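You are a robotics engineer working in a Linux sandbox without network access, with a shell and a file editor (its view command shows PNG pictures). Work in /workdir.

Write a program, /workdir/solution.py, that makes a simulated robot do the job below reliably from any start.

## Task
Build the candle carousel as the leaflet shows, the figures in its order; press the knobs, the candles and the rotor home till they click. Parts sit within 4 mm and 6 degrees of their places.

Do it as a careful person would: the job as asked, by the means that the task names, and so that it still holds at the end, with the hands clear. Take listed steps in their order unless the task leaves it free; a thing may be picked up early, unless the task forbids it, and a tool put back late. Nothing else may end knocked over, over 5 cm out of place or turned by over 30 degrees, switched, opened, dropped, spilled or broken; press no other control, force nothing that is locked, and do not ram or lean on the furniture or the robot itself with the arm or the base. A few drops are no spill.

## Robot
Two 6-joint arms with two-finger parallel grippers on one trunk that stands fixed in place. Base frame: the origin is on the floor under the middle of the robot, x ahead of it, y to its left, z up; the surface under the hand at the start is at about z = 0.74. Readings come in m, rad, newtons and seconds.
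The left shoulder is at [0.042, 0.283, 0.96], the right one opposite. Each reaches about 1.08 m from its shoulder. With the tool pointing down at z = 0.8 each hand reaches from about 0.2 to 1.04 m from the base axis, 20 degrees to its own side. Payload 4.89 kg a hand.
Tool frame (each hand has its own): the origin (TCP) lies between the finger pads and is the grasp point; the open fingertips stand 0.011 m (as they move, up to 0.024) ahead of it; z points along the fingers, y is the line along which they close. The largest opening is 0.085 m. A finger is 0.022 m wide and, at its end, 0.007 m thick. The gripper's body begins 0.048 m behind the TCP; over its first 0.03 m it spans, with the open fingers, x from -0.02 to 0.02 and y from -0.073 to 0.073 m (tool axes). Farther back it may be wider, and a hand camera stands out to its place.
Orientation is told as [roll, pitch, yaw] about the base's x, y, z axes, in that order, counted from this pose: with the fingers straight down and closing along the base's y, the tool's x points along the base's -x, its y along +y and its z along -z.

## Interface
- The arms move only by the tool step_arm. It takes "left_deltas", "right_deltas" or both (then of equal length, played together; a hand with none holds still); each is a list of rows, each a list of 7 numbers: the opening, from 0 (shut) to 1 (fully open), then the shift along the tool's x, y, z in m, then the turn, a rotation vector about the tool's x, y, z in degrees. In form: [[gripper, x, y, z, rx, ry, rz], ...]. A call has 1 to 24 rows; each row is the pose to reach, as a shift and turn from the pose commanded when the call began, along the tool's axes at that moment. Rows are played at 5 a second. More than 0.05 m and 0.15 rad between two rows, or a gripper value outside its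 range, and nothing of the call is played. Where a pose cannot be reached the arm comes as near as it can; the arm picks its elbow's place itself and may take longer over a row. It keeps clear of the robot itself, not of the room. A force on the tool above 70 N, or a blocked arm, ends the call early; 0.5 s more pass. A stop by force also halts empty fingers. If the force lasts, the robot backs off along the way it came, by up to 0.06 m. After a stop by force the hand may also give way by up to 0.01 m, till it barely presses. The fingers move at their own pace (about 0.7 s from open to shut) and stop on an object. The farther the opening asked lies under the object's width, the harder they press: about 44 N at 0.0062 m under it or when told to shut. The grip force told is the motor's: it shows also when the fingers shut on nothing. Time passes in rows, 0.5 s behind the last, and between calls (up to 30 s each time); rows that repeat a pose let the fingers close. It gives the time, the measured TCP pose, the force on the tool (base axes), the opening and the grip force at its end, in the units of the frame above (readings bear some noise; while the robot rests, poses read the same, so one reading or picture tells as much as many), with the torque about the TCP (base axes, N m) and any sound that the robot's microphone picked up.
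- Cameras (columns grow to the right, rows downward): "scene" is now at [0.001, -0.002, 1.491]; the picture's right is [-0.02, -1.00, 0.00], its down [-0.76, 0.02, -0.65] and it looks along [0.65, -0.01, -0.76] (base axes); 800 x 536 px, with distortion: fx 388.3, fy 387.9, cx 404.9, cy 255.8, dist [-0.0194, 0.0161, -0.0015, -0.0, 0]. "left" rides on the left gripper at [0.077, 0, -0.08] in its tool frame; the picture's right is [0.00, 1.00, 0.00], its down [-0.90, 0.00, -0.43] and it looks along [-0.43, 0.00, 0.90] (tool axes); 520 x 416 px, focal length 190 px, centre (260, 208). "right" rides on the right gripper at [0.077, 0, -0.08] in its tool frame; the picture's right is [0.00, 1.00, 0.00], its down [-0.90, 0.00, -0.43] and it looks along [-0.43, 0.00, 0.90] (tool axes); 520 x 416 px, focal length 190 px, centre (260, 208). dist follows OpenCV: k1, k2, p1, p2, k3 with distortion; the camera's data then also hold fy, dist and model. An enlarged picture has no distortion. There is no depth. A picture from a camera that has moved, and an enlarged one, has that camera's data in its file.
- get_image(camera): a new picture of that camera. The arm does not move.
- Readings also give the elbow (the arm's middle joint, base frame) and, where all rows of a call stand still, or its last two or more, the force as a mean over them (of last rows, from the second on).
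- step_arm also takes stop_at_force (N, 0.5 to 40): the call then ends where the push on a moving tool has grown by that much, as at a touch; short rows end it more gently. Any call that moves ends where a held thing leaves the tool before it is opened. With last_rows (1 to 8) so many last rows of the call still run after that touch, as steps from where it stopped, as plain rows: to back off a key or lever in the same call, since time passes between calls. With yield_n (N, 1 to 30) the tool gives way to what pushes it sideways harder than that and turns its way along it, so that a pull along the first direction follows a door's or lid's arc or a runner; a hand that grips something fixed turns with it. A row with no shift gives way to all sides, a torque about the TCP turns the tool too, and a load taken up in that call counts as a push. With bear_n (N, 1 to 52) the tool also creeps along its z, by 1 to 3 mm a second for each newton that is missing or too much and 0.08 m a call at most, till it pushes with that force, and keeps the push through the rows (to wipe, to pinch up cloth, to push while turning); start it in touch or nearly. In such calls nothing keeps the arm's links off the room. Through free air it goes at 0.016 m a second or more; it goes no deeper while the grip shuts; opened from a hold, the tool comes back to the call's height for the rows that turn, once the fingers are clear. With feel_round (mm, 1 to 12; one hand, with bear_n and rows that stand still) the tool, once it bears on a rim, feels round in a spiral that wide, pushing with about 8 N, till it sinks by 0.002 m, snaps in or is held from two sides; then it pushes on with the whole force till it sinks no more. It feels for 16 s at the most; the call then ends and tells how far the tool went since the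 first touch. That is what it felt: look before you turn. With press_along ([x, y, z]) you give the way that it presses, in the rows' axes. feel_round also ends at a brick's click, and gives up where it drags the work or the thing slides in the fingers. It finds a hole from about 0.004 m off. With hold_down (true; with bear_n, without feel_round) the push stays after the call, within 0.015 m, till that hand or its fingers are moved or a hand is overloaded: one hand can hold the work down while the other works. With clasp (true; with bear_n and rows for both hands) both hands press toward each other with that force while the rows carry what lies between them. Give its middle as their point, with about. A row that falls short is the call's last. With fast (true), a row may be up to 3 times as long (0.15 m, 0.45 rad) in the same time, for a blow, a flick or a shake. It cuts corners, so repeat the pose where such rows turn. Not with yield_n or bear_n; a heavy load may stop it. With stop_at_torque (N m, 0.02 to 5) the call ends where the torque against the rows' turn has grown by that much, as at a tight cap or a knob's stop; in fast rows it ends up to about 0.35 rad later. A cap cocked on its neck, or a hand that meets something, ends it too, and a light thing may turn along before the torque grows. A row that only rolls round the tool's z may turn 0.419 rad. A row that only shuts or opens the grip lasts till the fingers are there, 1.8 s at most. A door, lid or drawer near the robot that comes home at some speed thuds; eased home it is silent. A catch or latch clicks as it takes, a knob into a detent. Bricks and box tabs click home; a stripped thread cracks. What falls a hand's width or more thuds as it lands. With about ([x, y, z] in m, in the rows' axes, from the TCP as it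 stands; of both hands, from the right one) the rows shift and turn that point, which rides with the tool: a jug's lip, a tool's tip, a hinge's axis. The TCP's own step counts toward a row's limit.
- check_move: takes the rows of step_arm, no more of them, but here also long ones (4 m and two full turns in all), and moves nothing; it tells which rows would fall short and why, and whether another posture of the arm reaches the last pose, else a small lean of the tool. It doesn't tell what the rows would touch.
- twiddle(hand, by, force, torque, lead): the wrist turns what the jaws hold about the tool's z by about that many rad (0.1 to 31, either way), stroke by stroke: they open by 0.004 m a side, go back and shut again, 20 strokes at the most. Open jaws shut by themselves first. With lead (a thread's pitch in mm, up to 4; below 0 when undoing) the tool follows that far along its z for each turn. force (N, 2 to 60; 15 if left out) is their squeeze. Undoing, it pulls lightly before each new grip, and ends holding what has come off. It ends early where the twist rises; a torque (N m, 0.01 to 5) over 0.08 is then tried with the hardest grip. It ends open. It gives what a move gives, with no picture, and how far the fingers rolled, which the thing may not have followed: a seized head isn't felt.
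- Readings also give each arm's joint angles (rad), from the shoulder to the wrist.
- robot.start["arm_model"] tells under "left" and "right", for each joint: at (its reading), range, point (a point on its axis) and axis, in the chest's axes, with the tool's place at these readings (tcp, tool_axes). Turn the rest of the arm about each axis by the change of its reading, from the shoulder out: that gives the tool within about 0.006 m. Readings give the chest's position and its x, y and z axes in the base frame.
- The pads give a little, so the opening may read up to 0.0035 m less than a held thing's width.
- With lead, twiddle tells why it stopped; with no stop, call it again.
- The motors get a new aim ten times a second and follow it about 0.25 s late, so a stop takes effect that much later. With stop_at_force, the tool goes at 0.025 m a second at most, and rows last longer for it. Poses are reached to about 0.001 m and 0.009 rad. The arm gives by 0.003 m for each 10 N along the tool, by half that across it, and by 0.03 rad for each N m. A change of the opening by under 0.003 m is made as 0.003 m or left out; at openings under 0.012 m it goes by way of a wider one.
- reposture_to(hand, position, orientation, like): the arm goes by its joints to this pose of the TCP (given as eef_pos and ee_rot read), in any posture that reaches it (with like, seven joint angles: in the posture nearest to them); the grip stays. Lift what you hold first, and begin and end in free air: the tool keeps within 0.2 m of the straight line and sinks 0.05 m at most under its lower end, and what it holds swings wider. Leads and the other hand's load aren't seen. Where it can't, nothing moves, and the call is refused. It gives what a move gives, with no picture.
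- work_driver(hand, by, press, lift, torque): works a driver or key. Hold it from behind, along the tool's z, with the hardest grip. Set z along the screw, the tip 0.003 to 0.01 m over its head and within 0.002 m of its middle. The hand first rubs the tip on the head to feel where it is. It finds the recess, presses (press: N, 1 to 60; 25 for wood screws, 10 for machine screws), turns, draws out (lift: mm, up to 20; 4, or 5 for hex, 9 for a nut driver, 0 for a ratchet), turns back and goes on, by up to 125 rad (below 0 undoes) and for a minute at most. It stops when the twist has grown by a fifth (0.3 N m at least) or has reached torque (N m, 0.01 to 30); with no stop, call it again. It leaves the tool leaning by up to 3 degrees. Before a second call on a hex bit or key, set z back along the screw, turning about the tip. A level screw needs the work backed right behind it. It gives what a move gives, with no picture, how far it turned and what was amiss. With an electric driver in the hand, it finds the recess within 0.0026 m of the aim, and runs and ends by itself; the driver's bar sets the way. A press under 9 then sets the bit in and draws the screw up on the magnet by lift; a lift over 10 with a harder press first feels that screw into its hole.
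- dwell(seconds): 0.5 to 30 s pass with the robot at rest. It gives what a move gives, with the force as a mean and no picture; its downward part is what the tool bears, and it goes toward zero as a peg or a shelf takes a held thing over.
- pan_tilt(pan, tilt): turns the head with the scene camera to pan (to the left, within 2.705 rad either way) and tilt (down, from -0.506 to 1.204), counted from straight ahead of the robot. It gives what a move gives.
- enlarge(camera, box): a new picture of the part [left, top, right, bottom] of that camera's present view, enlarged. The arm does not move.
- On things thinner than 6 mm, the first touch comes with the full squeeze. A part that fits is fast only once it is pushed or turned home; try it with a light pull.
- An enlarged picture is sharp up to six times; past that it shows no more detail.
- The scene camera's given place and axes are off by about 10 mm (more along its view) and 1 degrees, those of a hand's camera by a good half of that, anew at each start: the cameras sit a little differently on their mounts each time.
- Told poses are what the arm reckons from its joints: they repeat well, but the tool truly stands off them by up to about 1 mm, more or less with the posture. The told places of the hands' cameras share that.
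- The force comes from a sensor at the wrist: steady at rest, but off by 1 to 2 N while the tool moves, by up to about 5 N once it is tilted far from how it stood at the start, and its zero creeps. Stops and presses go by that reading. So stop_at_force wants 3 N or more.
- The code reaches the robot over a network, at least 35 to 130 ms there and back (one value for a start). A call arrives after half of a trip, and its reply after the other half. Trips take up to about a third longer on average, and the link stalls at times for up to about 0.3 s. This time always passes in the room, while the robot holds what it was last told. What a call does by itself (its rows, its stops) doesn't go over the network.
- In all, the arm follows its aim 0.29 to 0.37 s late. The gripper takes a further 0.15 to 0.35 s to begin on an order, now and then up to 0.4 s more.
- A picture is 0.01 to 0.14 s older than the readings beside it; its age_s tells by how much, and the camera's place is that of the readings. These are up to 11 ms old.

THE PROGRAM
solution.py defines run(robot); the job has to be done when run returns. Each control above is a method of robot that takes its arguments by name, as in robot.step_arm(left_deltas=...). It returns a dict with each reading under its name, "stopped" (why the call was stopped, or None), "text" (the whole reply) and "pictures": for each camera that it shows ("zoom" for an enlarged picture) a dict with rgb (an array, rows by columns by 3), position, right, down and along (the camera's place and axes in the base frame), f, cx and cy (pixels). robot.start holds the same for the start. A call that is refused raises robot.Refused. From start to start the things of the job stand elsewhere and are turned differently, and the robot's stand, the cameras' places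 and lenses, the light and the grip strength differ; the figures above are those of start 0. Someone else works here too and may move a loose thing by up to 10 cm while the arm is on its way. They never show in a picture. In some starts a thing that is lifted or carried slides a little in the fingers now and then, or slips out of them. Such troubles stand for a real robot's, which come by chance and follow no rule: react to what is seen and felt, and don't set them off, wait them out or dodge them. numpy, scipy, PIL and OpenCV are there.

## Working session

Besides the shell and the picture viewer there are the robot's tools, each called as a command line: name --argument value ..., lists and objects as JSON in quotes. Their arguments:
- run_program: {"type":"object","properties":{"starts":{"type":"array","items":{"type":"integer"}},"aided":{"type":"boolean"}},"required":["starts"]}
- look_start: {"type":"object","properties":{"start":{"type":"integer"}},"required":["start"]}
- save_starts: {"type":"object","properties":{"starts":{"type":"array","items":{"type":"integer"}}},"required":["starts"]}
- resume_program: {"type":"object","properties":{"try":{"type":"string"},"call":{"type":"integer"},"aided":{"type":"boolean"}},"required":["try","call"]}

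Start 0 reads:
t: 0.0
left_eef_pos: [0.5683, 0.2183, 1.0825]
left_ee_rot: [0.0, -0.001, -0.002]
left_wrist_force: [0.0, 0.0, 0.0]
left_moment: [0.0, 0.0, 0.0]
left_width: 0.0852
left_grip_force: 0.1
left_joint angles: [0.131, 0.099, 0.0, 1.621, 1.721, 1.571, 0.129]
left_elbow: [0.1009, 0.4081, 1.3831]
right_eef_pos: [0.6528, -0.2152, 1.0193]
right_ee_rot: [0.0, 0.0, 0.0]
right_wrist_force: [0.0, 0.0, 0.0]
right_moment: [0.0, 0.0, 0.0]
right_width: 0.0852
right_grip_force: 0.0
right_joint angles: [0.117, 0.321, 0.0, 1.513, 1.834, 1.571, 0.117]
right_elbow: [0.1919, -0.397, 1.3631]
chest position: [-0.0, -0.0001, 0.96]
chest axes: [[1.0, 0.0, 0.0], [0.0, 1.0, 0.0], [0.0, 0.0, 1.0]]
head pan, tilt: [-0.023, 0.867]
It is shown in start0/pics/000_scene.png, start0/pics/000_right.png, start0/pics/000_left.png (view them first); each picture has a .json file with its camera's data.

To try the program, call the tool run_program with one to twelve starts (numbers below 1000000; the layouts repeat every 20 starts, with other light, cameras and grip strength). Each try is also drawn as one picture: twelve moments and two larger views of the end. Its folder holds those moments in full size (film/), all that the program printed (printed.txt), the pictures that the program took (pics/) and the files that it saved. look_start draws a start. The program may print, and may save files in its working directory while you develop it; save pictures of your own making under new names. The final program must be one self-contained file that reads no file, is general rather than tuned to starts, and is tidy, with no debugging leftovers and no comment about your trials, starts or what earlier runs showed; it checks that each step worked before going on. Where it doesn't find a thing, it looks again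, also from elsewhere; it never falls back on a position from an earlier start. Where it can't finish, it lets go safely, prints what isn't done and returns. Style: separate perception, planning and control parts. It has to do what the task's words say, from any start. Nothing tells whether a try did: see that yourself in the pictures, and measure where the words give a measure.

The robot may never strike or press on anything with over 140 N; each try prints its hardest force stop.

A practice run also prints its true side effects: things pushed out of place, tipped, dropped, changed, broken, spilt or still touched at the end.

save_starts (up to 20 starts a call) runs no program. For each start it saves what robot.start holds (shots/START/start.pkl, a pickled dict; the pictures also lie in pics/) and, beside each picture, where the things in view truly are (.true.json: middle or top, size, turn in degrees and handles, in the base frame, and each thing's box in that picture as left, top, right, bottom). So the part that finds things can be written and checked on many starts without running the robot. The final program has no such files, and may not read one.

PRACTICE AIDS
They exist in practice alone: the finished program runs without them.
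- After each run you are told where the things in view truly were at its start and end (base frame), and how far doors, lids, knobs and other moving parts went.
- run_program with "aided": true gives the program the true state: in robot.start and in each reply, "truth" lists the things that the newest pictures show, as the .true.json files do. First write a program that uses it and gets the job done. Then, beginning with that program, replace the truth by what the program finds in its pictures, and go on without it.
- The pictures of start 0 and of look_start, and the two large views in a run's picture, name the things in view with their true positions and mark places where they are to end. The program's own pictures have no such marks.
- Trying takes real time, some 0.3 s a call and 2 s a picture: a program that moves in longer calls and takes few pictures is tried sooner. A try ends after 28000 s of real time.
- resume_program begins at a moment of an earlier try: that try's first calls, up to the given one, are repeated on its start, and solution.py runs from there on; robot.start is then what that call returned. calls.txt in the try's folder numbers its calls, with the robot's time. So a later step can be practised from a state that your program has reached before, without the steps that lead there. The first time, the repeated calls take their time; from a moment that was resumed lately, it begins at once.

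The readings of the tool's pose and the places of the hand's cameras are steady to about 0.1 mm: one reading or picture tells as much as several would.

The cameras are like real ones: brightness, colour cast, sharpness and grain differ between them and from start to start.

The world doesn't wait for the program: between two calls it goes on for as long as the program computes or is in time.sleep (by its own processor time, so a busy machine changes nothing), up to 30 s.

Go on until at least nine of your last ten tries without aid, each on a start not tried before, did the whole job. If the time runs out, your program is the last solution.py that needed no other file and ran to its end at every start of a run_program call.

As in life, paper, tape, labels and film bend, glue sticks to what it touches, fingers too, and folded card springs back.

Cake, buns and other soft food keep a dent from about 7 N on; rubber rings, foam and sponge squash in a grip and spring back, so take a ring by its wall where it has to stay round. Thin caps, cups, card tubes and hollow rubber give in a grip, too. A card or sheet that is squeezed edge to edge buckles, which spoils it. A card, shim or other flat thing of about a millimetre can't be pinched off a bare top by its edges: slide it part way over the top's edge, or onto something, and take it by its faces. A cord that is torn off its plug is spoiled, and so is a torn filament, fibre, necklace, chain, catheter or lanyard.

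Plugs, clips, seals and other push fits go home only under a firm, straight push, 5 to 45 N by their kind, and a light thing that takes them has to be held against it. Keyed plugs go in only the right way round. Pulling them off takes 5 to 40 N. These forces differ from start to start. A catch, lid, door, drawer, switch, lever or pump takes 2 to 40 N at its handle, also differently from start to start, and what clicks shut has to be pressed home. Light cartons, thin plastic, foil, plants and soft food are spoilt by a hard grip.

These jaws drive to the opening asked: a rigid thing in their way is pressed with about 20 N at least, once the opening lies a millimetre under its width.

```bash
cd /workdir; ls -laR . | head -50; cat start0/pics/*.json; nproc; free -g; python3 -c "import cv2, scipy, numpy; print(cv2.__version__, scipy.__version__, numpy.__version__)"; pip list 2>/dev/null
```

```text
.:
total 16
drwxr-xr-x  4 agent agent 4096 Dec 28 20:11 .
drwxr-xr-x 22 root  root  4096 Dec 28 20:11 ..
drwxr-xr-x  2 agent agent 4096 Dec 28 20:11 pics
drwxr-xr-x  3 agent agent 4096 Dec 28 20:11 start0

./pics:
total 8
drwxr-xr-x 2 agent agent 4096 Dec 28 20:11 .
drwxr-xr-x 4 agent agent 4096 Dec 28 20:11 ..

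./start0:
total 12
drwxr-xr-x 3 agent agent 4096 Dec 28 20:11 .
drwxr-xr-x 4 agent agent 4096 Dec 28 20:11 ..
drwxr-xr-x 2 agent agent 4096 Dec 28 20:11 pics

./start0/pics:
total 1320
drwxr-xr-x 2 agent agent   4096 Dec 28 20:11 .
drwxr-xr-x 3 agent agent   4096 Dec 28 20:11 ..
-rw-r--r-- 1 agent agent    194 Jan  1  1970 000_left.json
-rw-r--r-- 1 agent agent 350438 Jan  1  1970 000_left.png
-rw-r--r-- 1 agent agent    196 Jan  1  1970 000_right.json
-rw-r--r-- 1 agent agent 354534 Jan  1  1970 000_right.png
-rw-r--r-- 1 agent agent    274 Jan  1  1970 000_scene.json
-rw-r--r-- 1 agent agent 621052 Jan  1  1970 000_scene.png
{"position": [0.4906, 0.2188, 1.1625], "right": [0.0007, 1.0, 0.001], "down": [0.9021, -0.0011, 0.4317], "along": [0.4317, 0.0006, -0.9021], "f": 190.3, "cx": 260.0, "cy": 208.0, "age_s": 0.019}{"position": [0.5765, -0.2153, 1.0998], "right": [-0.0004, 1.0, 0.0006], "down": [0.9026, 0.0001, 0.4306], "along": [0.4306, 0.0007, -0.9026], "f": 190.3, "cx": 260.0, "cy": 208.0, "age_s": 0.045}{"position": [0.001, -0.002, 1.491], "right": [-0.0228, -0.9997, 0.0], "down": [-0.7621, 0.0174, -0.6473], "along": [0.6471, -0.0148, -0.7623], "f": 388.3, "cx": 404.9, "cy": 255.8, "fy": 387.9, "dist": [-0.0194, 0.0161, -0.0015, -0.0, 0], "model": "radial", "age_s": 0.017}2
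               total        used        free      shared  buff/cache   available
Mem:               3           0           3           0           0           3
Swap:              0           0           0
4.12.0 1.16.1 2.3.5
```

View /workdir/start0/pics/000_scene.png

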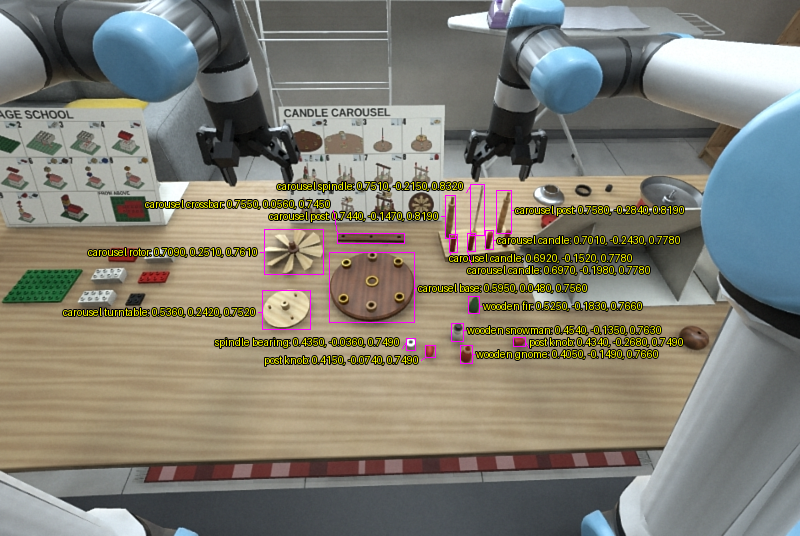

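View /workdir/start0/pics/000_right.png

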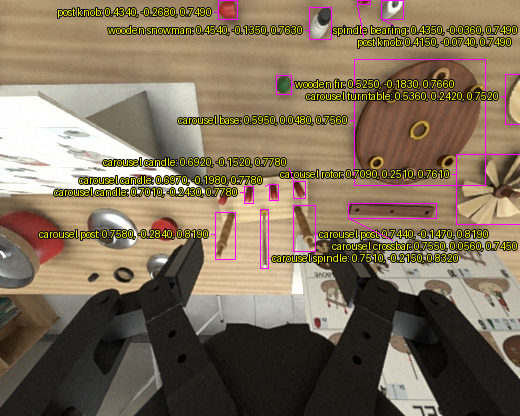

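View /workdir/start0/pics/000_left.png

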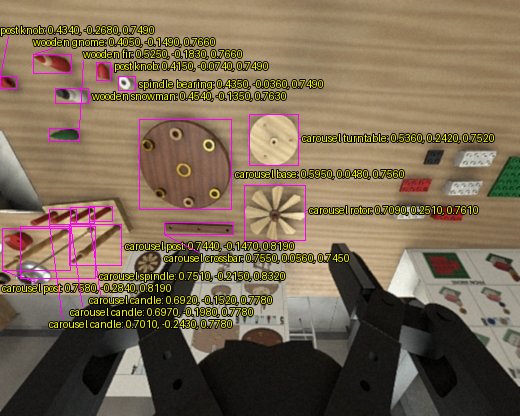

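save_starts --starts '[0,1,2,3,4,5,6,7,8,9,10,11,12,13,14,15,16,17,18,19]'

```text
shots/0: start.pkl, pics/000_scene.true.json, pics/000_right.true.json, pics/000_left.true.json
shots/1: start.pkl, pics/000_scene.true.json, pics/000_right.true.json, pics/000_left.true.json
shots/2: start.pkl, pics/000_scene.true.json, pics/000_right.true.json, pics/000_left.true.json
shots/3: start.pkl, pics/000_scene.true.json, pics/000_right.true.json, pics/000_left.true.json
shots/4: start.pkl, pics/000_scene.true.json, pics/000_right.true.json, pics/000_left.true.json
shots/5: start.pkl, pics/000_scene.true.json, pics/000_right.true.json, pics/000_left.true.json
shots/6: start.pkl, pics/000_scene.true.json, pics/000_right.true.json, pics/000_left.true.json
shots/7: start.pkl, pics/000_scene.true.json, pics/000_right.true.json, pics/000_left.true.json
shots/8: start.pkl, pics/000_scene.true.json, pics/000_right.true.json, pics/000_left.true.json
shots/9: start.pkl, pics/000_scene.true.json, pics/000_right.true.json, pics/000_left.true.json
shots/10: start.pkl, pics/000_scene.true.json, pics/000_right.true.json, pics/000_left.true.json
shots/11: start.pkl, pics/000_scene.true.json, pics/000_right.true.json, pics/000_left.true.json
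shots/12: start.pkl, pics/000_scene.true.json, pics/000_right.true.json, pics/000_left.true.json
shots/13: start.pkl, pics/000_scene.true.json, pics/000_right.true.json, pics/000_left.true.json
shots/14: start.pkl, pics/000_scene.true.json, pics/000_right.true.json, pics/000_left.true.json
shots/15: start.pkl, pics/000_scene.true.json, pics/000_right.true.json, pics/000_left.true.json
shots/16: start.pkl, pics/000_scene.true.json, pics/000_right.true.json, pics/000_left.true.json
shots/17: start.pkl, pics/000_scene.true.json, pics/000_right.true.json, pics/000_left.true.json
shots/18: start.pkl, pics/000_scene.true.json, pics/000_right.true.json, pics/000_left.true.json
shots/19: start.pkl, pics/000_scene.true.json, pics/000_right.true.json, pics/000_left.true.json
```

look_start --start 1

```text
t: 0.0
left_eef_pos: [0.5329, 0.3689, 1.0847]
left_ee_rot: [0.0, -0.002, 0.002]
left_wrist_force: [0.0, 0.0, 0.0]
left_moment: [0.0, 0.0, 0.0]
left_width: 0.0853
left_grip_force: 0.0
left_joint angles: [-0.178, -0.075, 0.0, 1.792, 1.719, 1.571, -0.176]
left_elbow: [0.03, 0.4069, 1.3839]
right_eef_pos: [0.5414, -0.1478, 1.0097]
right_ee_rot: [0.0, 0.0, 0.0]
right_wrist_force: [0.0, 0.0, 0.0]
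right_moment: [0.0, 0.0, 0.0]
right_width: 0.0853
right_grip_force: 0.1
right_joint angles: [0.271, 0.155, 0.0, 1.749, 1.904, 1.571, 0.271]
right_elbow: [0.1219, -0.3961, 1.3799]
chest position: [-0.0, -0.0001, 0.9601]
chest axes: [[1.0, 0.0, 0.0], [0.0, 1.0, 0.0], [0.0, 0.0, 1.0]]
head pan, tilt: [0.023, 0.939]
pictures: runs/002_start1/pics/000_scene.png, runs/002_start1/pics/000_right.png, runs/002_start1/pics/000_left.png
```

```bash
cd /workdir; cat shots/0/pics/000_scene.true.json; echo; cat shots/0/pics/000_left.true.json | head -c 1500; python3 -c "
import pickle
d=pickle.load(open('shots/0/start.pkl','rb'))
for k,v in d.items():
    if k=='pictures':
        for c,p in v.items(): print(c,{a:(b if a!='rgb' else b.shape) for a,b in p.items()})
    else: print(k,':',v)
"
```

```text
{"time_s": 0.0, "things": [{"name": "carousel base", "centre": [0.595, 0.048, 0.756], "size": [0.2, 0.2, 0.032], "yaw": -180.0, "tilt": 0, "foot_top_z": [0.74, 0.772], "box": [329, 252, 414, 322]}, {"name": "spindle bearing", "centre": [0.435, -0.036, 0.749], "size": [0.02, 0.02, 0.018], "yaw": -100.0, "tilt": 0, "foot_top_z": [0.74, 0.758], "box": [406, 338, 415, 350]}, {"name": "carousel spindle", "centre": [0.751, -0.215, 0.832], "size": [0.016, 0.016, 0.175], "yaw": 96.0, "tilt": 0, "foot_top_z": [0.745, 0.92], "box": [470, 184, 484, 235]}, {"name": "carousel turntable", "centre": [0.536, 0.242, 0.752], "size": [0.104, 0.099, 0.025], "yaw": 62.0, "tilt": 0, "foot_top_z": [0.74, 0.765], "box": [262, 290, 310, 329]}, {"name": "wooden fir", "centre": [0.525, -0.183, 0.766], "size": [0.024, 0.024, 0.052], "yaw": -50.0, "tilt": 0, "foot_top_z": [0.74, 0.792], "box": [468, 296, 479, 313]}, {"name": "wooden snowman", "centre": [0.454, -0.135, 0.763], "size": [0.024, 0.024, 0.047], "yaw":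 124.0, "tilt": 0, "foot_top_z": [0.74, 0.787], "box": [451, 323, 463, 341]}, {"name": "wooden gnome", "centre": [0.405, -0.149, 0.766], "size": [0.024, 0.024, 0.052], "yaw": 91.0, "tilt": 0, "foot_top_z": [0.74, 0.792], "box": [460, 345, 472, 363]}, {"name": "carousel post", "centre": [0.744, -0.147, 0.819], "size": [0.017, 0.017, 0.148], "yaw": 96.0, "tilt": 0, "foot_top_z": [0.745, 0.893], "box": [445, 195, 455, 238]}, {"name": "carousel post", "centre": [0.758, -0.284, 0.819], "size": [0.017, 0.017, 0.148], "yaw": 96.0, "tilt": 0, "foot_top_z": [0.745, 0.893], "box": [496, 190, 511, 233]}, {"name": "carousel crossbar", "centre": [0.755, 0.056, 0.745], "size": [0.176, 0.024, 0.01], "yaw": -93.0, "tilt": 0, "foot_top_z": [0.74, 0.75], "box": [337, 233, 404, 243]}, {"name": "post knob", "centre": [0.434, -0.268, 0.749], "size": [0.018, 0.018, 0.025], "yaw": -110.0, "tilt": 90, "foot_top_z": [0.74, 0.758], "box": [513, 337, 525, 346]}, {"name": "post knob", "centre": [0.415, -0.074, 0.749], "size": [0.018, 0.018, 0.025], "yaw": 171.0, "tilt": 90, "foot_top_z": [0.74, 0.758], "box": [425, 345, 435, 357]}, {"name": "carousel rotor", "centre": [0.709, 0.251, 0.761], "size": [0.152, 0.152, 0.042], "yaw": 86.0, "tilt": 0, "foot_top_z": [0.74, 0.782], "box": [264, 229, 323, 274]}, {"name": "carousel candle", "centre": [0.692, -0.152, 0.778], "size": [0.014, 0.014, 0.066], "yaw": 96.0, "tilt": 0, "foot_top_z": [0.745, 0.811], "box": [449, 234, 457, 252]}, {"name": "carousel candle", "centre": [0.697, -0.198, 0.778], "size": [0.014, 0.014, 0.066], "yaw": 96.0, "tilt": 0, "foot_top_z": [0.745, 0.811], "box": [467, 233, 475, 251]}, {"name": "carousel candle", "centre": [0.701, -0.243, 0.778], "size": [0.014, 0.014, 0.066], "yaw": 96.0, "tilt": 0, "foot_top_z": [0.745, 0.811], "box":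 [485, 230, 493, 249]}]}
{"time_s": 0.0, "things": [{"name": "carousel base", "centre": [0.595, 0.048, 0.756], "size": [0.2, 0.2, 0.032], "yaw": -180.0, "tilt": 0, "foot_top_z": [0.74, 0.772], "box": [139, 119, 231, 209]}, {"name": "spindle bearing", "centre": [0.435, -0.036, 0.749], "size": [0.02, 0.02, 0.018], "yaw": -100.0, "tilt": 0, "foot_top_z": [0.74, 0.758], "box": [118, 76, 135, 90]}, {"name": "carousel spindle", "centre": [0.751, -0.215, 0.832], "size": [0.016, 0.016, 0.175], "yaw": 96.0, "tilt": 0, "foot_top_z": [0.745, 0.92], "box": [20, 226, 95, 278]}, {"name": "carousel turntable", "centre": [0.536, 0.242, 0.752], "size": [0.104, 0.099, 0.025], "yaw": 62.0, "tilt": 0, "foot_top_z": [0.74, 0.765], "box": [249, 114, 298, 165]}, {"name": "wooden fir", "centre": [0.525, -0.183, 0.766], "size": [0.024, 0.024, 0.052], "yaw": -50.0, "tilt": 0, "foot_top_z": [0.74, 0.792], "box": [49, 128, 79, 141]}, {"name": "wooden snowman", "centre": [0.454, -0.135, 0.763], "size": [0.024, 0.024, 0.047], "yaw": 124.0, "tilt": 0, "foot_top_z": [0.74, 0.787], "box": [55, 88, 88, 103]}, {"name": "wooden gnome", "centre": [0.405, -0.149, 0.766], "size": [0.024, 0.024, 0.052], "yaw": 91.0, "tilt": 0, "foot_top_z": [0.74, 0.792], "box": [33, 54, 71, 73]}, {"name": "carousel post", "centre": [0.744, -0.147, 0.819], "size": [0.017, 0.017, 0.148], "yaw": 96.0, "tilt": 0, "foot_top_z": [0.745, 0.893], "box": [69, 224, 121, 265]}, {"name": "carousel post", "centre": [0.758, -0.284, 0.819], "size": [0.017, 0.017, 0.148]stopped : None
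text : t: 0.0
left_eef_pos: [0.5683, 0.2183, 1.0825]
left_ee_rot: [0.0, -0.001, -0.002]
left_wrist_force: [0.0, 0.0, 0.0]
left_moment: [0.0, 0.0, 0.0]
left_width: 0.0852
left_grip_force: 0.1
left_joint angles: [0.131, 0.099, 0.0, 1.621, 1.721, 1.571, 0.129]
left_elbow: [0.1009, 0.4081, 1.3831]
right_eef_pos: [0.6528, -0.2152, 1.0193]
right_ee_rot: [0.0, 0.0, 0.0]
right_wrist_force: [0.0, 0.0, 0.0]
right_moment: [0.0, 0.0, 0.0]
right_width: 0.0852
right_grip_force: 0.0
right_joint angles: [0.117, 0.321, 0.0, 1.513, 1.834, 1.571, 0.117]
right_elbow: [0.1919, -0.397, 1.3631]
chest position: [-0.0, -0.0001, 0.96]
chest axes: [[1.0, 0.0, 0.0], [0.0, 1.0, 0.0], [0.0, 0.0, 1.0]]
head pan, tilt: [-0.023, 0.867]
t : 0.0
left_eef_pos : [0.5683, 0.2183, 1.0825]
left_ee_rot : [0.0, -0.001, -0.002]
left_wrist_force : [0.0, 0.0, 0.0]
left_moment : [0.0, 0.0, 0.0]
left_width : 0.0852
left_grip_force : 0.1
left_joint angles : [0.131, 0.099, 0.0, 1.621, 1.721, 1.571, 0.129]
left_elbow : [0.1009, 0.4081, 1.3831]
right_eef_pos : [0.6528, -0.2152, 1.0193]
right_ee_rot : [0.0, 0.0, 0.0]
right_wrist_force : [0.0, 0.0, 0.0]
right_moment : [0.0, 0.0, 0.0]
right_width : 0.0852
right_grip_force : 0.0
right_joint angles : [0.117, 0.321, 0.0, 1.513, 1.834, 1.571, 0.117]
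right_elbow : [0.1919, -0.397, 1.3631]
chest position : [-0.0, -0.0001, 0.96]
chest axes : [[1.0, 0.0, 0.0], [0.0, 1.0, 0.0], [0.0, 0.0, 1.0]]
head pan, tilt : [-0.023, 0.867]
scene {'position': array([ 1.000e-03, -2.000e-03,  1.491e+00]), 'right': array([-0.0228, -0.9997,  0.    ]), 'down': array([-0.7621,  0.0174, -0.6473]), 'along': array([ 0.6471, -0.0148, -0.7623]), 'f': 388.3, 'cx': 404.9, 'cy': 255.8, 'fy': 387.9, 'dist': array([-0.0194,  0.0161, -0.0015, -0.    ,  0.    ]), 'model': 'radial', 'age_s': 0.017, 'rgb': (536, 800, 3)}
right {'position': array([ 0.5765, -0.2153,  1.0998]), 'right': array([-4.e-04,  1.e+00,  6.e-04]), 'down': array([9.026e-01, 1.000e-04, 4.306e-01]), 'along': array([ 4.306e-01,  7.000e-04, -9.026e-01]), 'f': 190.3, 'cx': 260.0, 'cy': 208.0, 'age_s': 0.045, 'rgb': (416, 520, 3)}
left {'position': array([0.4906, 0.2188, 1.1625]), 'right': array([7.e-04, 1.e+00, 1.e-03]), 'down': array([ 0.9021, -0.0011,  0.4317]), 'along': array([ 4.317e-01,  6.000e-04, -9.021e-01]), 'f': 190.3, 'cx': 260.0, 'cy': 208.0, 'age_s': 0.019, 'rgb': (416, 520, 3)}
arm_model : {'left': {'at': [0.1302, 0.09896, 0.0, 1.62124, 1.72159, 1.57097, 0.12915], 'range': [[-2.96706, 2.96706], [-1.65806, 1.95477], [0.0, 0.0], [0.03491, 2.86234], [-1.15192, 4.76475], [-2.96706, 2.96706], [-3.05433, 3.05433]], 'point': [[0.06, 0.42, 0.0], [0.0421, 0.2832, 0.0], [0.0421, 0.2832, 0.0], [0.1008, 0.4076, 0.4229], [0.4851, 0.3572, 0.3645], [0.4686, 0.2313, 0.3645], [0.5679, 0.2183, 0.2647]], 'axis': [[0.0, 0.0, -1.0], [0.1299, 0.9915, 0.0], [0.0, 0.0, 0.0], [0.1299, 0.9915, 0.0], [-0.1299, -0.9915, 0.0], [0.9915, -0.1299, 0.0014], [-0.0014, 0.0, 1.0]], 'slides': [False, False, False, False, False, False, False], 'tcp': [0.5681, 0.2183, 0.1226], 'tool_axes': [[-1.0, 0.0012, -0.0014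], [0.0012, 1.0, 0.0], [0.0014, 0.0, -1.0]]}, 'right': {'at': [0.11746, 0.32114, 0.0, 1.51233, 1.83347, 1.57097, 0.11711], 'range': [[-2.96706, 2.96706], [-1.65806, 1.95477], [0.0, 0.0], [0.03491, 2.86234], [-1.15192, 4.76475], [-2.96706, 2.96706], [-3.05433, 3.05433]], 'point': [[0.06, -0.42, 0.0], [0.0438, -0.283, 0.0], [0.0438, -0.283, 0.0], [0.1924, -0.3973, 0.4033], [0.5684, -0.353, 0.3015], [0.5535, -0.2269, 0.3015], [0.6528, -0.2152, 0.2015]], 'axis': [[0.0, 0.0, 1.0], [-0.1172, 0.9931, 0.0], [0.0, 0.0, 0.0], [-0.1172, 0.9931, 0.0], [0.1172, -0.9931, 0.0], [-0.9931, -0.1172, 0.0], [0.0, -0.0001, -1.0]], 'slides': [False, False, False, False, False, False, False], 'tcp': [0.6528, -0.2152, 0.0594], 'tool_axes': [[-1.0, -0.0003, 0.0], [-0.0003, 1.0, -0.0001], [0.0, -0.0001, -1.0]]}}
```

View /workdir/runs/002_start1/pics/000_scene.png

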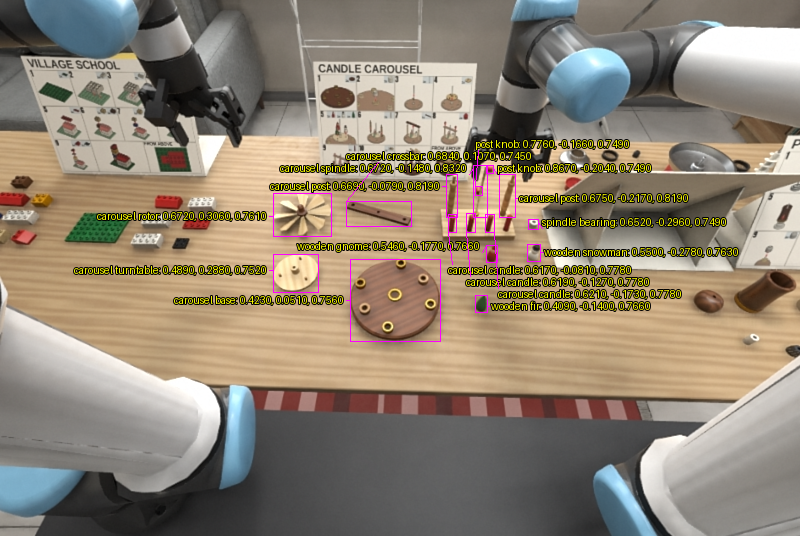

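```bash
cd /workdir; mkdir -p tmp; cat > tmp/mont.py <<'E'
import pickle, numpy as np, cv2
for g in range(5):
    ims=[]
    for s in range(g*4,g*4+4):
        d=pickle.load(open(f'shots/{s}/start.pkl','rb'))
        im=d['pictures']['scene']['rgb'].copy()
        cv2.putText(im,str(s),(10,520),0,1,(255,255,0),2)
        ims.append(im)
    m=np.vstack([np.hstack(ims[:2]),np.hstack(ims[2:])])
    cv2.imwrite(f'tmp/m{g}.png',m[...,::-1])
E
python3 tmp/mont.py
python3 - <<'E'
import json
for s in range(20):
    T={}
    for c in ['scene','left','right']:
        for t in json.load(open(f'shots/{s}/pics/000_{c}.true.json'))['things']:
            T[(t['name'],tuple(t['centre']))]=t
    print('---',s,len(T))
    print('; '.join(f"{t['name'].split()[-1]} {t['centre'][0]:.3f},{t['centre'][1]:.3f} y{t['yaw']:.0f}"+(f" t{t['tilt']}" if t['tilt'] else '') for t in T.values()))
E
```

```text
--- 0 16
base 0.595,0.048 y-180; bearing 0.435,-0.036 y-100; spindle 0.751,-0.215 y96; turntable 0.536,0.242 y62; fir 0.525,-0.183 y-50; snowman 0.454,-0.135 y124; gnome 0.405,-0.149 y91; post 0.744,-0.147 y96; post 0.758,-0.284 y96; crossbar 0.755,0.056 y-93; knob 0.434,-0.268 y-110 t90; knob 0.415,-0.074 y171 t90; rotor 0.709,0.251 y86; candle 0.692,-0.152 y96; candle 0.697,-0.198 y96; candle 0.701,-0.243 y96
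--- 1 16
base 0.423,0.051 y122; bearing 0.652,-0.296 y-140; spindle 0.672,-0.148 y92; turntable 0.489,0.288 y-157; fir 0.409,-0.140 y-166; snowman 0.550,-0.278 y140; gnome 0.546,-0.177 y55; post 0.669,-0.079 y92; post 0.675,-0.217 y92; crossbar 0.684,0.107 y-109; knob 0.867,-0.204 y33 t90; knob 0.776,-0.166 y1 t90; rotor 0.672,0.306 y101; candle 0.617,-0.081 y92; candle 0.619,-0.127 y92; candle 0.621,-0.173 y92
--- 2 16
base 0.541,0.015 y67; bearing 0.667,-0.163 y-150; spindle 0.859,-0.254 y79; turntable 0.643,0.259 y-70; fir 0.711,-0.289 y105; snowman 0.928,-0.392 y-1; gnome 0.744,-0.032 y-31; post 0.872,-0.186 y79; post 0.846,-0.321 y79; crossbar 0.804,0.070 y-179; knob 0.589,-0.397 y-7 t90; knob 0.718,0.013 y-92 t90; rotor 0.810,0.181 y86; candle 0.821,-0.176 y79; candle 0.812,-0.221 y79; candle 0.803,-0.266 y79
--- 3 16
base 0.663,0.089 y-82; bearing 0.712,-0.075 y-16; spindle 0.805,-0.198 y86; turntable 0.530,0.305 y31; fir 0.590,-0.071 y-151; snowman 0.471,-0.254 y102; gnome 0.514,-0.155 y13; post 0.810,-0.129 y86; post 0.801,-0.267 y86; crossbar 0.818,0.077 y82; knob 0.485,0.117 y124 t90; knob 0.516,-0.020 y-144 t90; rotor 0.713,0.322 y0; candle 0.758,-0.126 y86; candle 0.755,-0.172 y86; candle 0.752,-0.217 y86
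--- 4 16
base 0.655,-0.077 y-94; bearing 0.513,-0.128 y14; spindle 0.765,-0.332 y85; turntable 0.493,0.121 y-9; fir 0.511,-0.228 y-36; snowman 0.569,-0.277 y27; gnome 0.970,-0.354 y53; post 0.772,-0.263 y85; post 0.759,-0.400 y85; crossbar 0.827,-0.108 y83; knob 0.593,-0.227 y106 t90; knob 0.429,-0.334 y-5 t90; rotor 0.729,0.204 y83; candle 0.720,-0.258 y85; candle 0.716,-0.304 y85; candle 0.711,-0.350 y85
--- 5 16
base 0.622,-0.033 y-90; bearing 0.531,-0.299 y68; spindle 0.733,-0.282 y101; turntable 0.424,0.144 y1; fir 0.421,-0.020 y-168; snowman 0.545,-0.219 y104; gnome 0.498,-0.367 y-91; post 0.720,-0.214 y101; post 0.747,-0.350 y101; crossbar 0.765,-0.030 y-90; knob 0.810,-0.332 y113 t90; knob 0.443,-0.139 y138 t90; rotor 0.683,0.225 y171; candle 0.669,-0.224 y101; candle 0.678,-0.270 y101; candle 0.687,-0.315 y101
--- 6 16
base 0.495,-0.097 y1; bearing 0.674,-0.152 y-130; spindle 0.774,-0.296 y96; turntable 0.520,0.137 y-52; fir 0.635,-0.205 y148; snowman 0.853,-0.379 y61; gnome 0.931,-0.341 y-23; post 0.766,-0.227 y96; post 0.781,-0.365 y96; crossbar 0.715,-0.054 y5; knob 0.626,-0.304 y21 t90; knob 0.717,-0.165 y109 t90; rotor 0.759,0.093 y90; candle 0.715,-0.233 y96; candle 0.720,-0.279 y96; candle 0.725,-0.324 y96
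--- 7 16
base 0.518,-0.020 y-1; bearing 0.597,-0.309 y121; spindle 0.757,-0.238 y94; turntable 0.540,0.168 y-73; fir 0.866,-0.394 y148; snowman 0.634,-0.170 y145; gnome 0.620,-0.359 y-85; post 0.752,-0.170 y94; post 0.762,-0.307 y94; crossbar 0.726,-0.062 y18; knob 0.660,0.028 y78 t90; knob 0.621,-0.255 y-63 t90; rotor 0.725,0.227 y108; candle 0.701,-0.173 y94; candle 0.704,-0.219 y94; candle 0.707,-0.265 y94
--- 8 16
base 0.585,-0.070 y90; bearing 0.683,0.102 y135; spindle 0.465,0.170 y-88; turntable 0.848,-0.163 y-61; fir 0.589,0.249 y102; snowman 0.711,0.178 y-55; gnome 0.355,0.226 y54; post 0.468,0.101 y-88; post 0.462,0.239 y-88; crossbar 0.436,-0.029 y101; knob 0.740,-0.140 y-142 t90; knob 0.796,-0.020 y-124 t90; rotor 0.601,-0.298 y179; candle 0.520,0.103 y-88; candle 0.518,0.149 y-88; candle 0.516,0.195 y-88
--- 9 16
base 0.669,0.036 y-94; bearing 0.663,-0.143 y-178; spindle 0.790,-0.235 y89; turntable 0.610,0.234 y-113; fir 0.861,-0.381 y135; snowman 0.614,-0.143 y-136; gnome 0.604,-0.258 y-84; post 0.791,-0.166 y89; post 0.788,-0.304 y89; crossbar 0.830,-0.036 y-85; knob 0.582,-0.193 y-41 t90; knob 0.521,0.034 y154 t90; rotor 0.780,0.235 y90; candle 0.739,-0.164 y89; candle 0.738,-0.210 y89; candle 0.737,-0.256 y89
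--- 10 16
base 0.657,0.017 y-91; bearing 0.524,-0.324 y171; spindle 0.811,-0.252 y101; turntable 0.510,0.261 y169; fir 0.465,-0.133 y11; snowman 0.507,-0.189 y123; gnome 0.626,-0.234 y129; post 0.798,-0.184 y101; post 0.824,-0.320 y101; crossbar 0.809,0.040 y100; knob 0.931,-0.290 y-5 t90; knob 0.515,-0.043 y-106 t90; rotor 0.767,0.280 y-92; candle 0.747,-0.194 y101; candle 0.756,-0.239 y101; candle 0.764,-0.284 y101
--- 11 16
base 0.593,-0.048 y171; bearing 0.431,-0.224 y107; spindle 0.729,-0.359 y92; turntable 0.610,0.231 y-180; fir 0.876,-0.337 y-90; snowman 0.762,-0.050 y-74; gnome 0.586,-0.309 y139; post 0.727,-0.290 y92; post 0.731,-0.428 y92; crossbar 0.830,-0.098 y89; knob 0.612,-0.254 y-14 t90; knob 0.479,-0.409 y-7 t90; rotor 0.759,0.202 y-179; candle 0.675,-0.292 y92; candle 0.676,-0.338 y92; candle 0.678,-0.384 y92
--- 12 16
base 0.713,-0.038 y-94; bearing 0.566,-0.259 y-70; spindle 0.859,-0.315 y85; turntable 0.506,0.157 y177; fir 0.673,-0.216 y-10; snowman 0.555,-0.146 y116; gnome 0.512,-0.013 y38; post 0.865,-0.246 y85; post 0.853,-0.383 y85; crossbar 0.860,-0.025 y84; knob 0.622,-0.381 y-67 t90; knob 0.486,-0.191 y-86 t90; rotor 0.714,0.256 y98; candle 0.813,-0.241 y85; candle 0.809,-0.287 y85; candle 0.805,-0.333 y85
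--- 13 16
base 0.663,0.076 y-89; bearing 0.502,-0.182 y-169; spindle 0.784,-0.142 y94; turntable 0.458,0.242 y127; fir 0.598,-0.167 y-119; snowman 0.774,-0.271 y129; gnome 0.917,-0.257 y73; post 0.780,-0.073 y94; post 0.789,-0.211 y94; crossbar 0.493,-0.014 y76; knob 0.923,-0.203 y144 t90; knob 0.596,-0.106 y115 t90; rotor 0.706,0.350 y91; candle 0.728,-0.077 y94; candle 0.731,-0.123 y94; candle 0.734,-0.168 y94
--- 14 16
base 0.566,-0.091 y-20; bearing 0.394,-0.377 y154; spindle 0.727,-0.341 y88; turntable 0.576,0.201 y-77; fir 0.784,-0.417 y-171; snowman 0.541,-0.310 y60; gnome 0.461,-0.321 y-165; post 0.729,-0.272 y88; post 0.724,-0.410 y88; crossbar 0.764,-0.067 y-91; knob 0.856,-0.331 y152 t90; knob 0.617,-0.274 y-102 t90; rotor 0.730,0.135 y90; candle 0.677,-0.270 y88; candle 0.676,-0.316 y88; candle 0.674,-0.362 y88
--- 15 16
base 0.615,0.072 y-83; bearing 0.412,-0.149 y57; spindle 0.720,-0.194 y74; turntable 0.422,0.190 y169; fir 0.471,-0.024 y-31; snowman 0.516,-0.145 y-135; gnome 0.848,-0.218 y-38; post 0.739,-0.127 y74; post 0.701,-0.260 y74; crossbar 0.761,0.043 y-90; knob 0.531,-0.071 y-152 t90; knob 0.426,-0.104 y-142 t90; rotor 0.680,0.319 y65; candle 0.689,-0.113 y74; candle 0.676,-0.157 y74; candle 0.663,-0.201 y74
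--- 16 16
base 0.629,-0.038 y-4; bearing 0.847,-0.389 y171; spindle 0.738,-0.258 y103; turntable 0.449,0.181 y43; fir 0.449,-0.291 y-22; snowman 0.594,-0.270 y47; gnome 0.437,-0.125 y104; post 0.722,-0.191 y103; post 0.754,-0.325 y103; crossbar 0.785,-0.049 y92; knob 0.500,-0.294 y-117 t90; knob 0.484,-0.079 y-33 t90; rotor 0.650,0.191 y121; candle 0.672,-0.203 y103; candle 0.682,-0.248 y103; candle 0.693,-0.292 y103
--- 17 16
base 0.699,-0.045 y-90; bearing 0.563,-0.163 y146; spindle 0.873,-0.284 y94; turntable 0.565,0.178 y73; fir 0.737,-0.343 y-65; snowman 0.721,-0.270 y76; gnome 0.945,-0.330 y16; post 0.868,-0.215 y94; post 0.878,-0.353 y94; crossbar 0.862,-0.028 y-70; knob 0.532,0.003 y-52 t90; knob 0.623,-0.243 y165 t90; rotor 0.728,0.262 y-92; candle 0.816,-0.219 y94; candle 0.820,-0.265 y94; candle 0.823,-0.311 y94
--- 18 16
base 0.604,0.074 y-90; bearing 0.581,-0.173 y-145; spindle 0.763,-0.161 y79; turntable 0.502,0.283 y-96; fir 0.392,-0.002 y161; snowman 0.487,-0.179 y-154; gnome 0.517,-0.058 y78; post 0.776,-0.094 y79; post 0.750,-0.229 y79; crossbar 0.767,0.098 y-90; knob 0.434,-0.245 y-174 t90; knob 0.462,0.034 y-148 t90; rotor 0.689,0.297 y76; candle 0.725,-0.084 y79; candle 0.716,-0.129 y79; candle 0.707,-0.174 y79
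--- 19 16
base 0.668,-0.019 y-89; bearing 0.643,-0.319 y36; spindle 0.820,-0.242 y89; turntable 0.478,0.147 y21; fir 0.825,0.018 y2; snowman 0.533,-0.240 y161; gnome 0.569,-0.151 y13; post 0.821,-0.173 y89; post 0.819,-0.311 y89; crossbar 0.484,-0.045 y95; knob 0.417,-0.254 y-8 t90; knob 0.592,-0.254 y47 t90; rotor 0.746,0.193 y103; candle 0.769,-0.172 y89; candle 0.769,-0.218 y89; candle 0.768,-0.264 y89
```

View /workdir/tmp/m0.png

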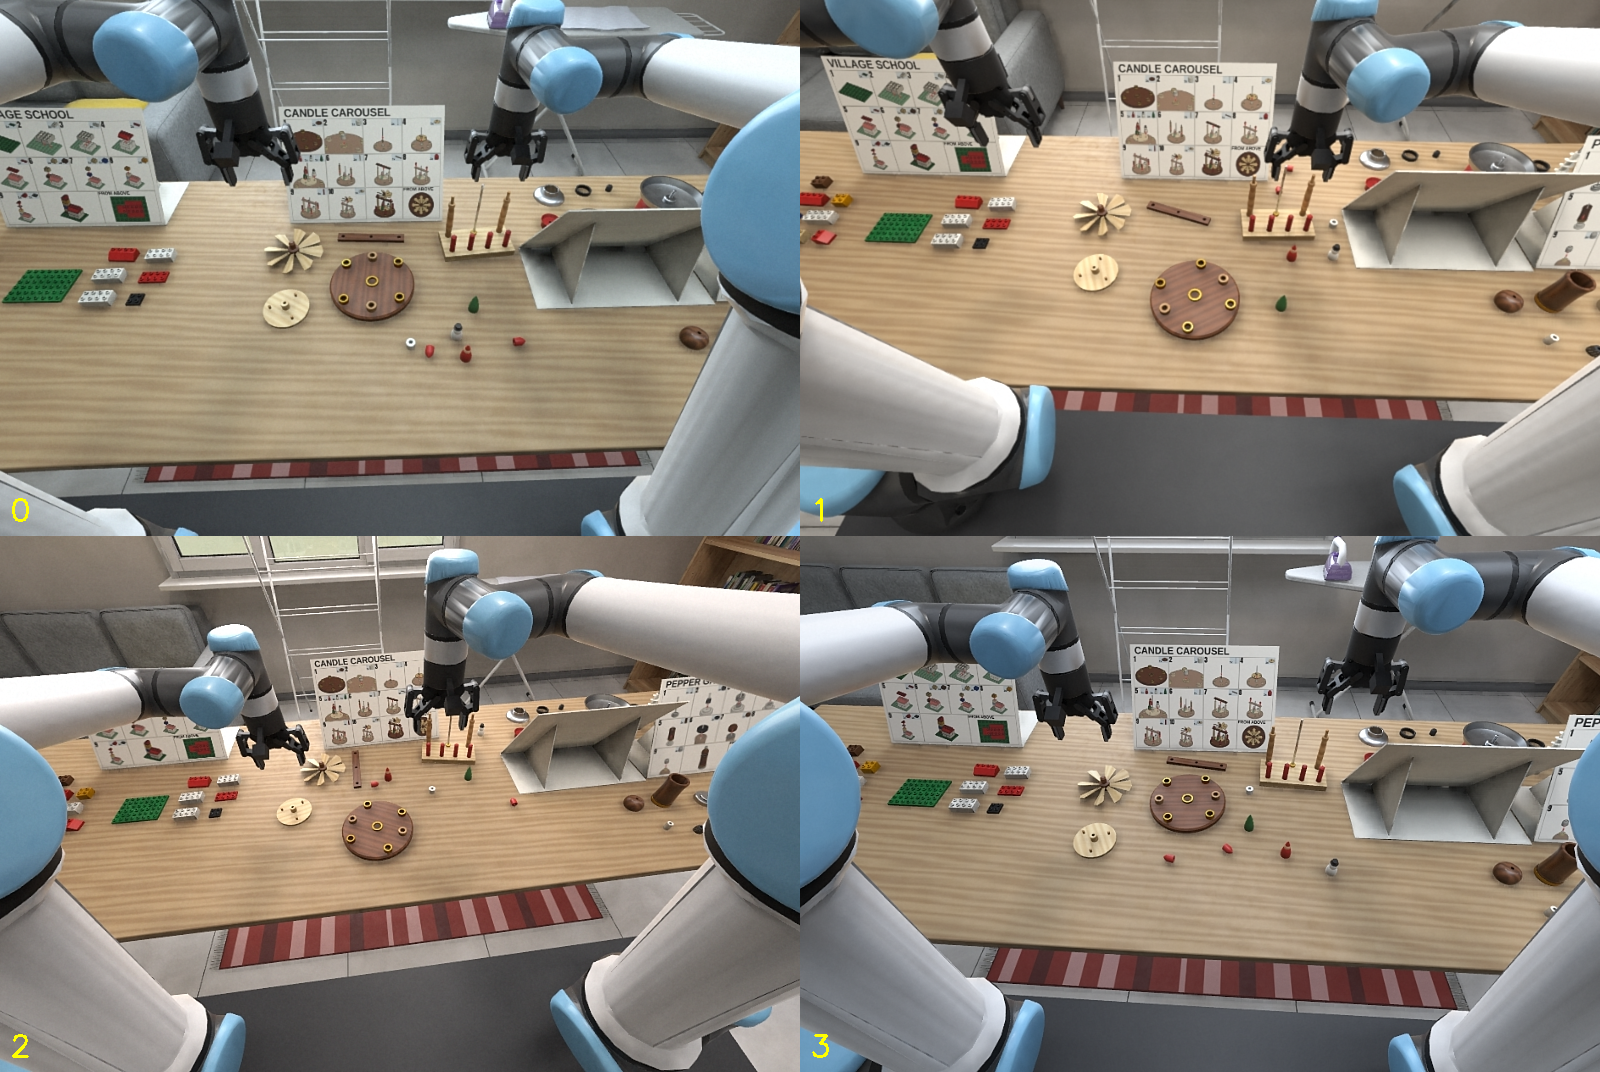

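View /workdir/tmp/m1.png

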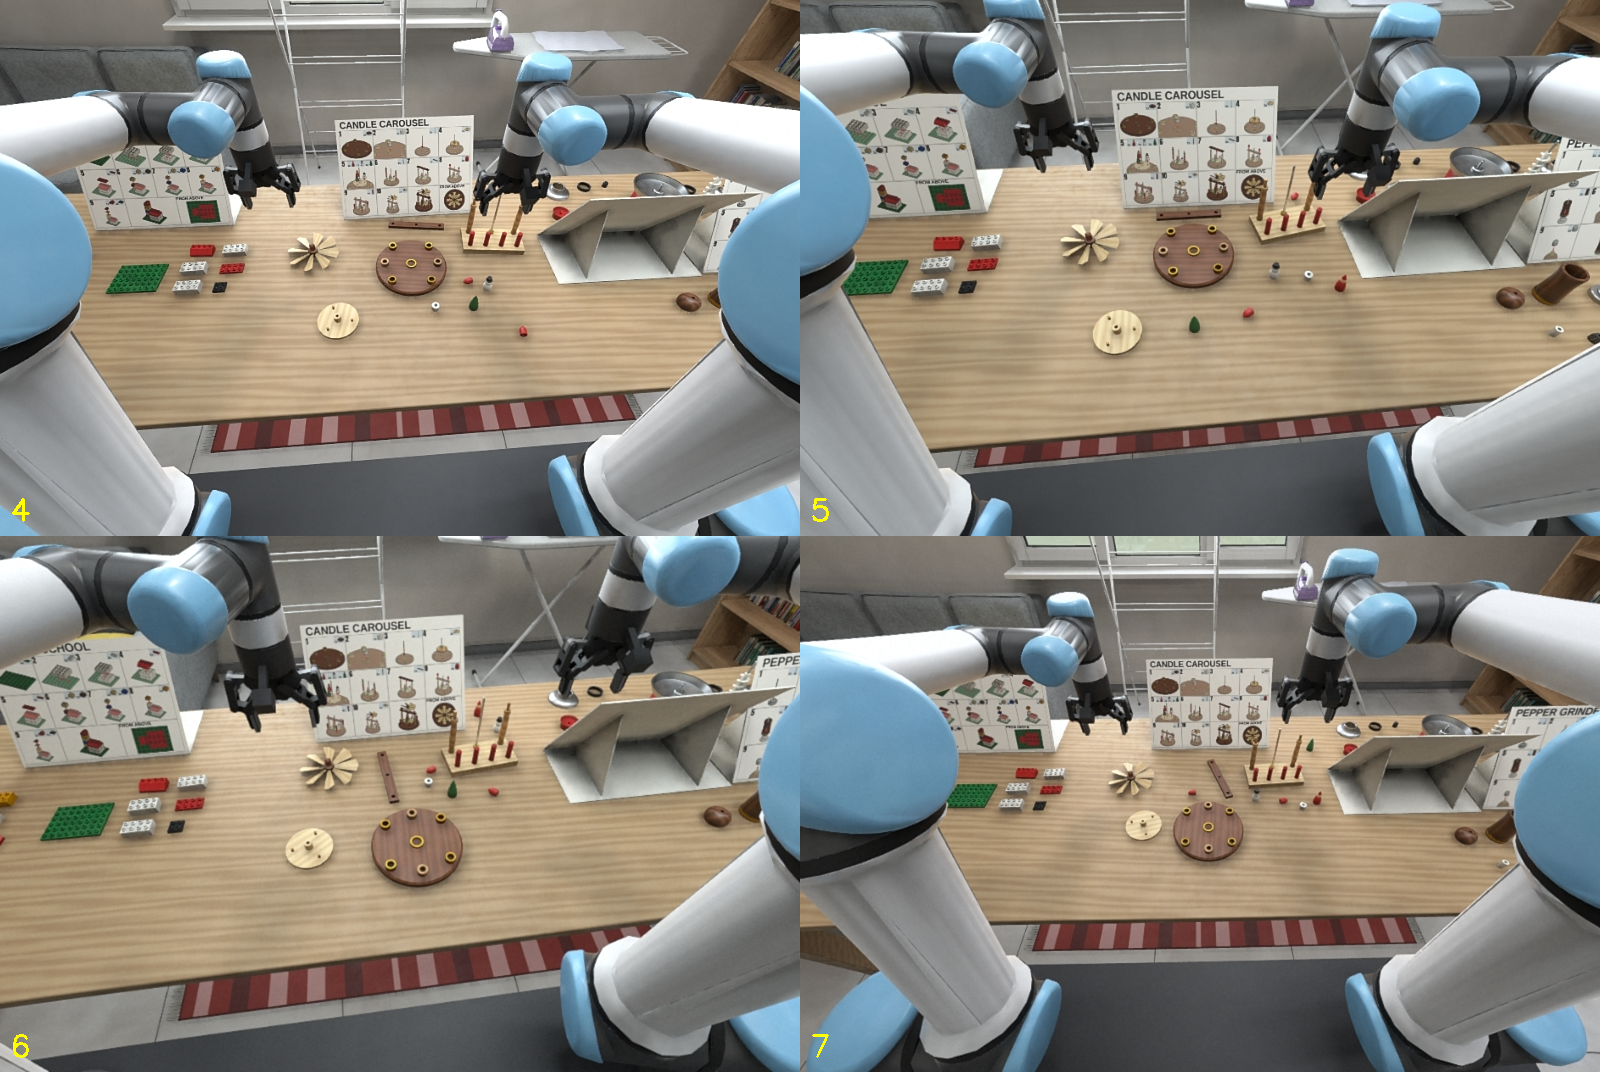

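View /workdir/tmp/m2.png

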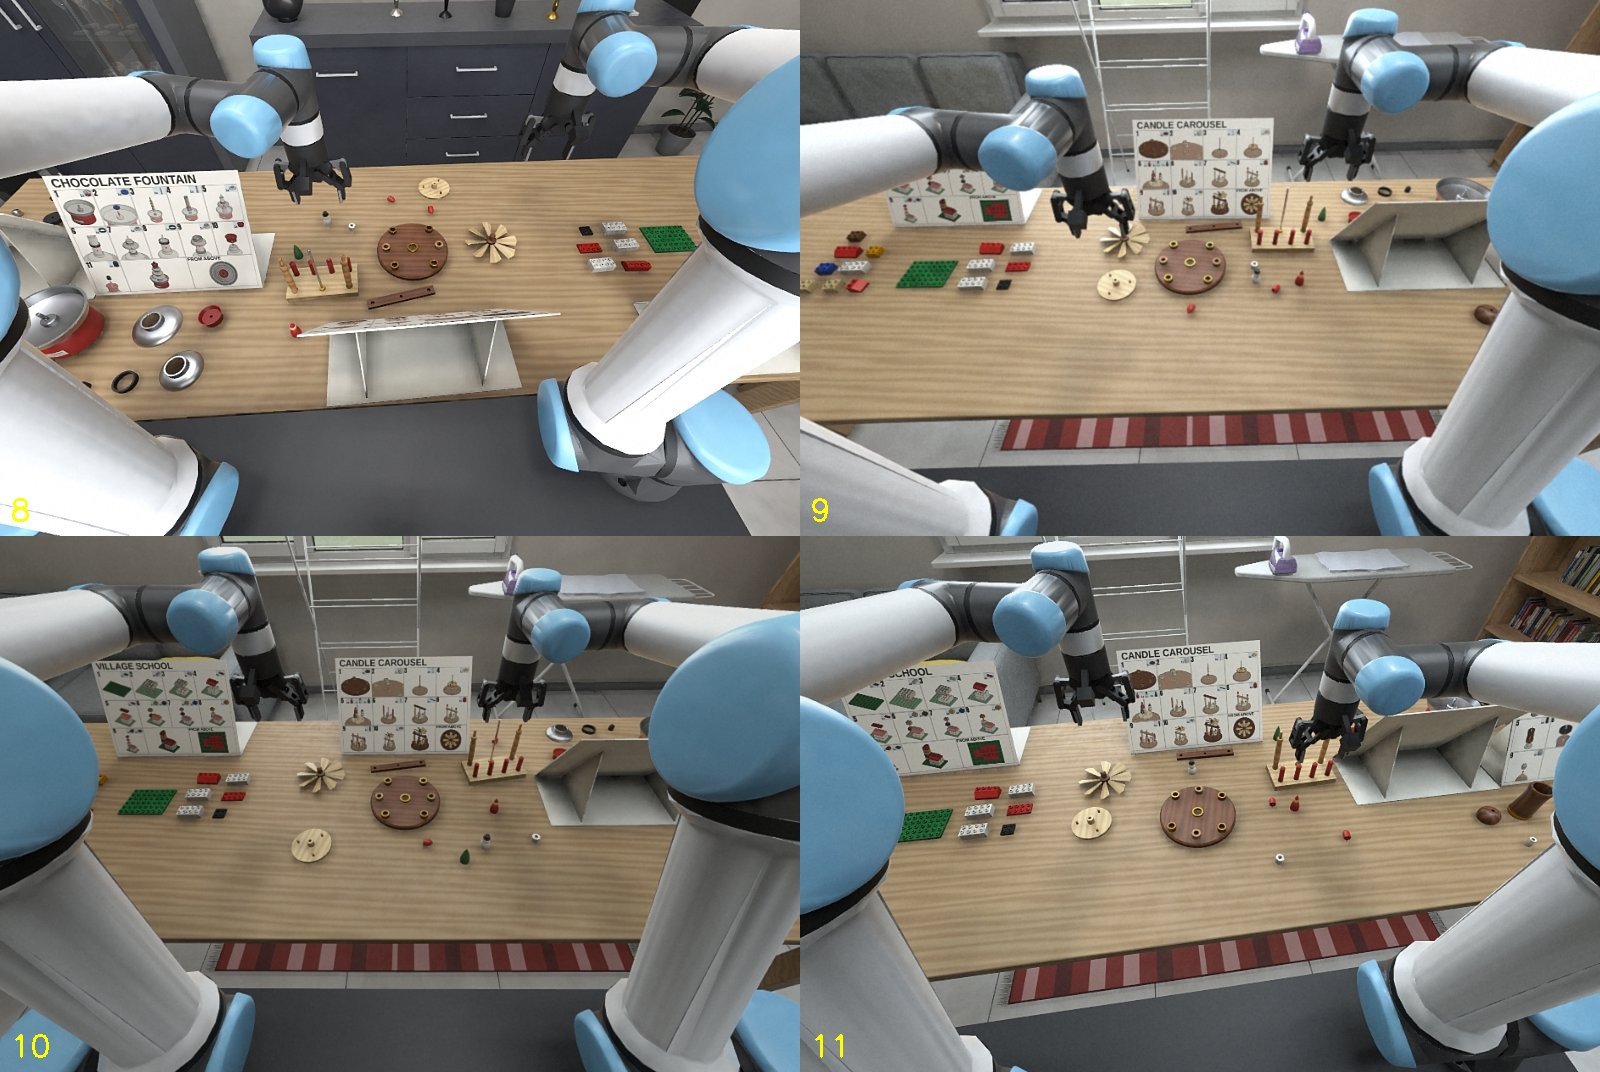

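```bash
cd /workdir; cat > solution.py <<'E'
import numpy as np
def run(robot):
    r=robot.enlarge(camera="scene", box=[272,100,452,226])
    print(r['text'])
    print({k:(v if k!='rgb' else v.shape) for k,v in r['pictures']['zoom'].items()})
    r=robot.enlarge(camera="scene", box=[275,118,365,178])
    r=robot.enlarge(camera="scene", box=[360,118,450,178])
    r=robot.enlarge(camera="scene", box=[280,165,370,225])
    r=robot.enlarge(camera="scene", box=[360,165,450,225])
    r=robot.enlarge(camera="scene", box=[255,220,425,335])
    r=robot.enlarge(camera="scene", box=[410,175,550,270])
    r=robot.enlarge(camera="scene", box=[395,280,535,375])
    r=robot.enlarge(camera="right", box=[200,160,340,280])
    print(r['text'])
    print({k:(v if k!='rgb' else v.shape) for k,v in r['pictures']['zoom'].items()})
E
```

```text
(no output)
```

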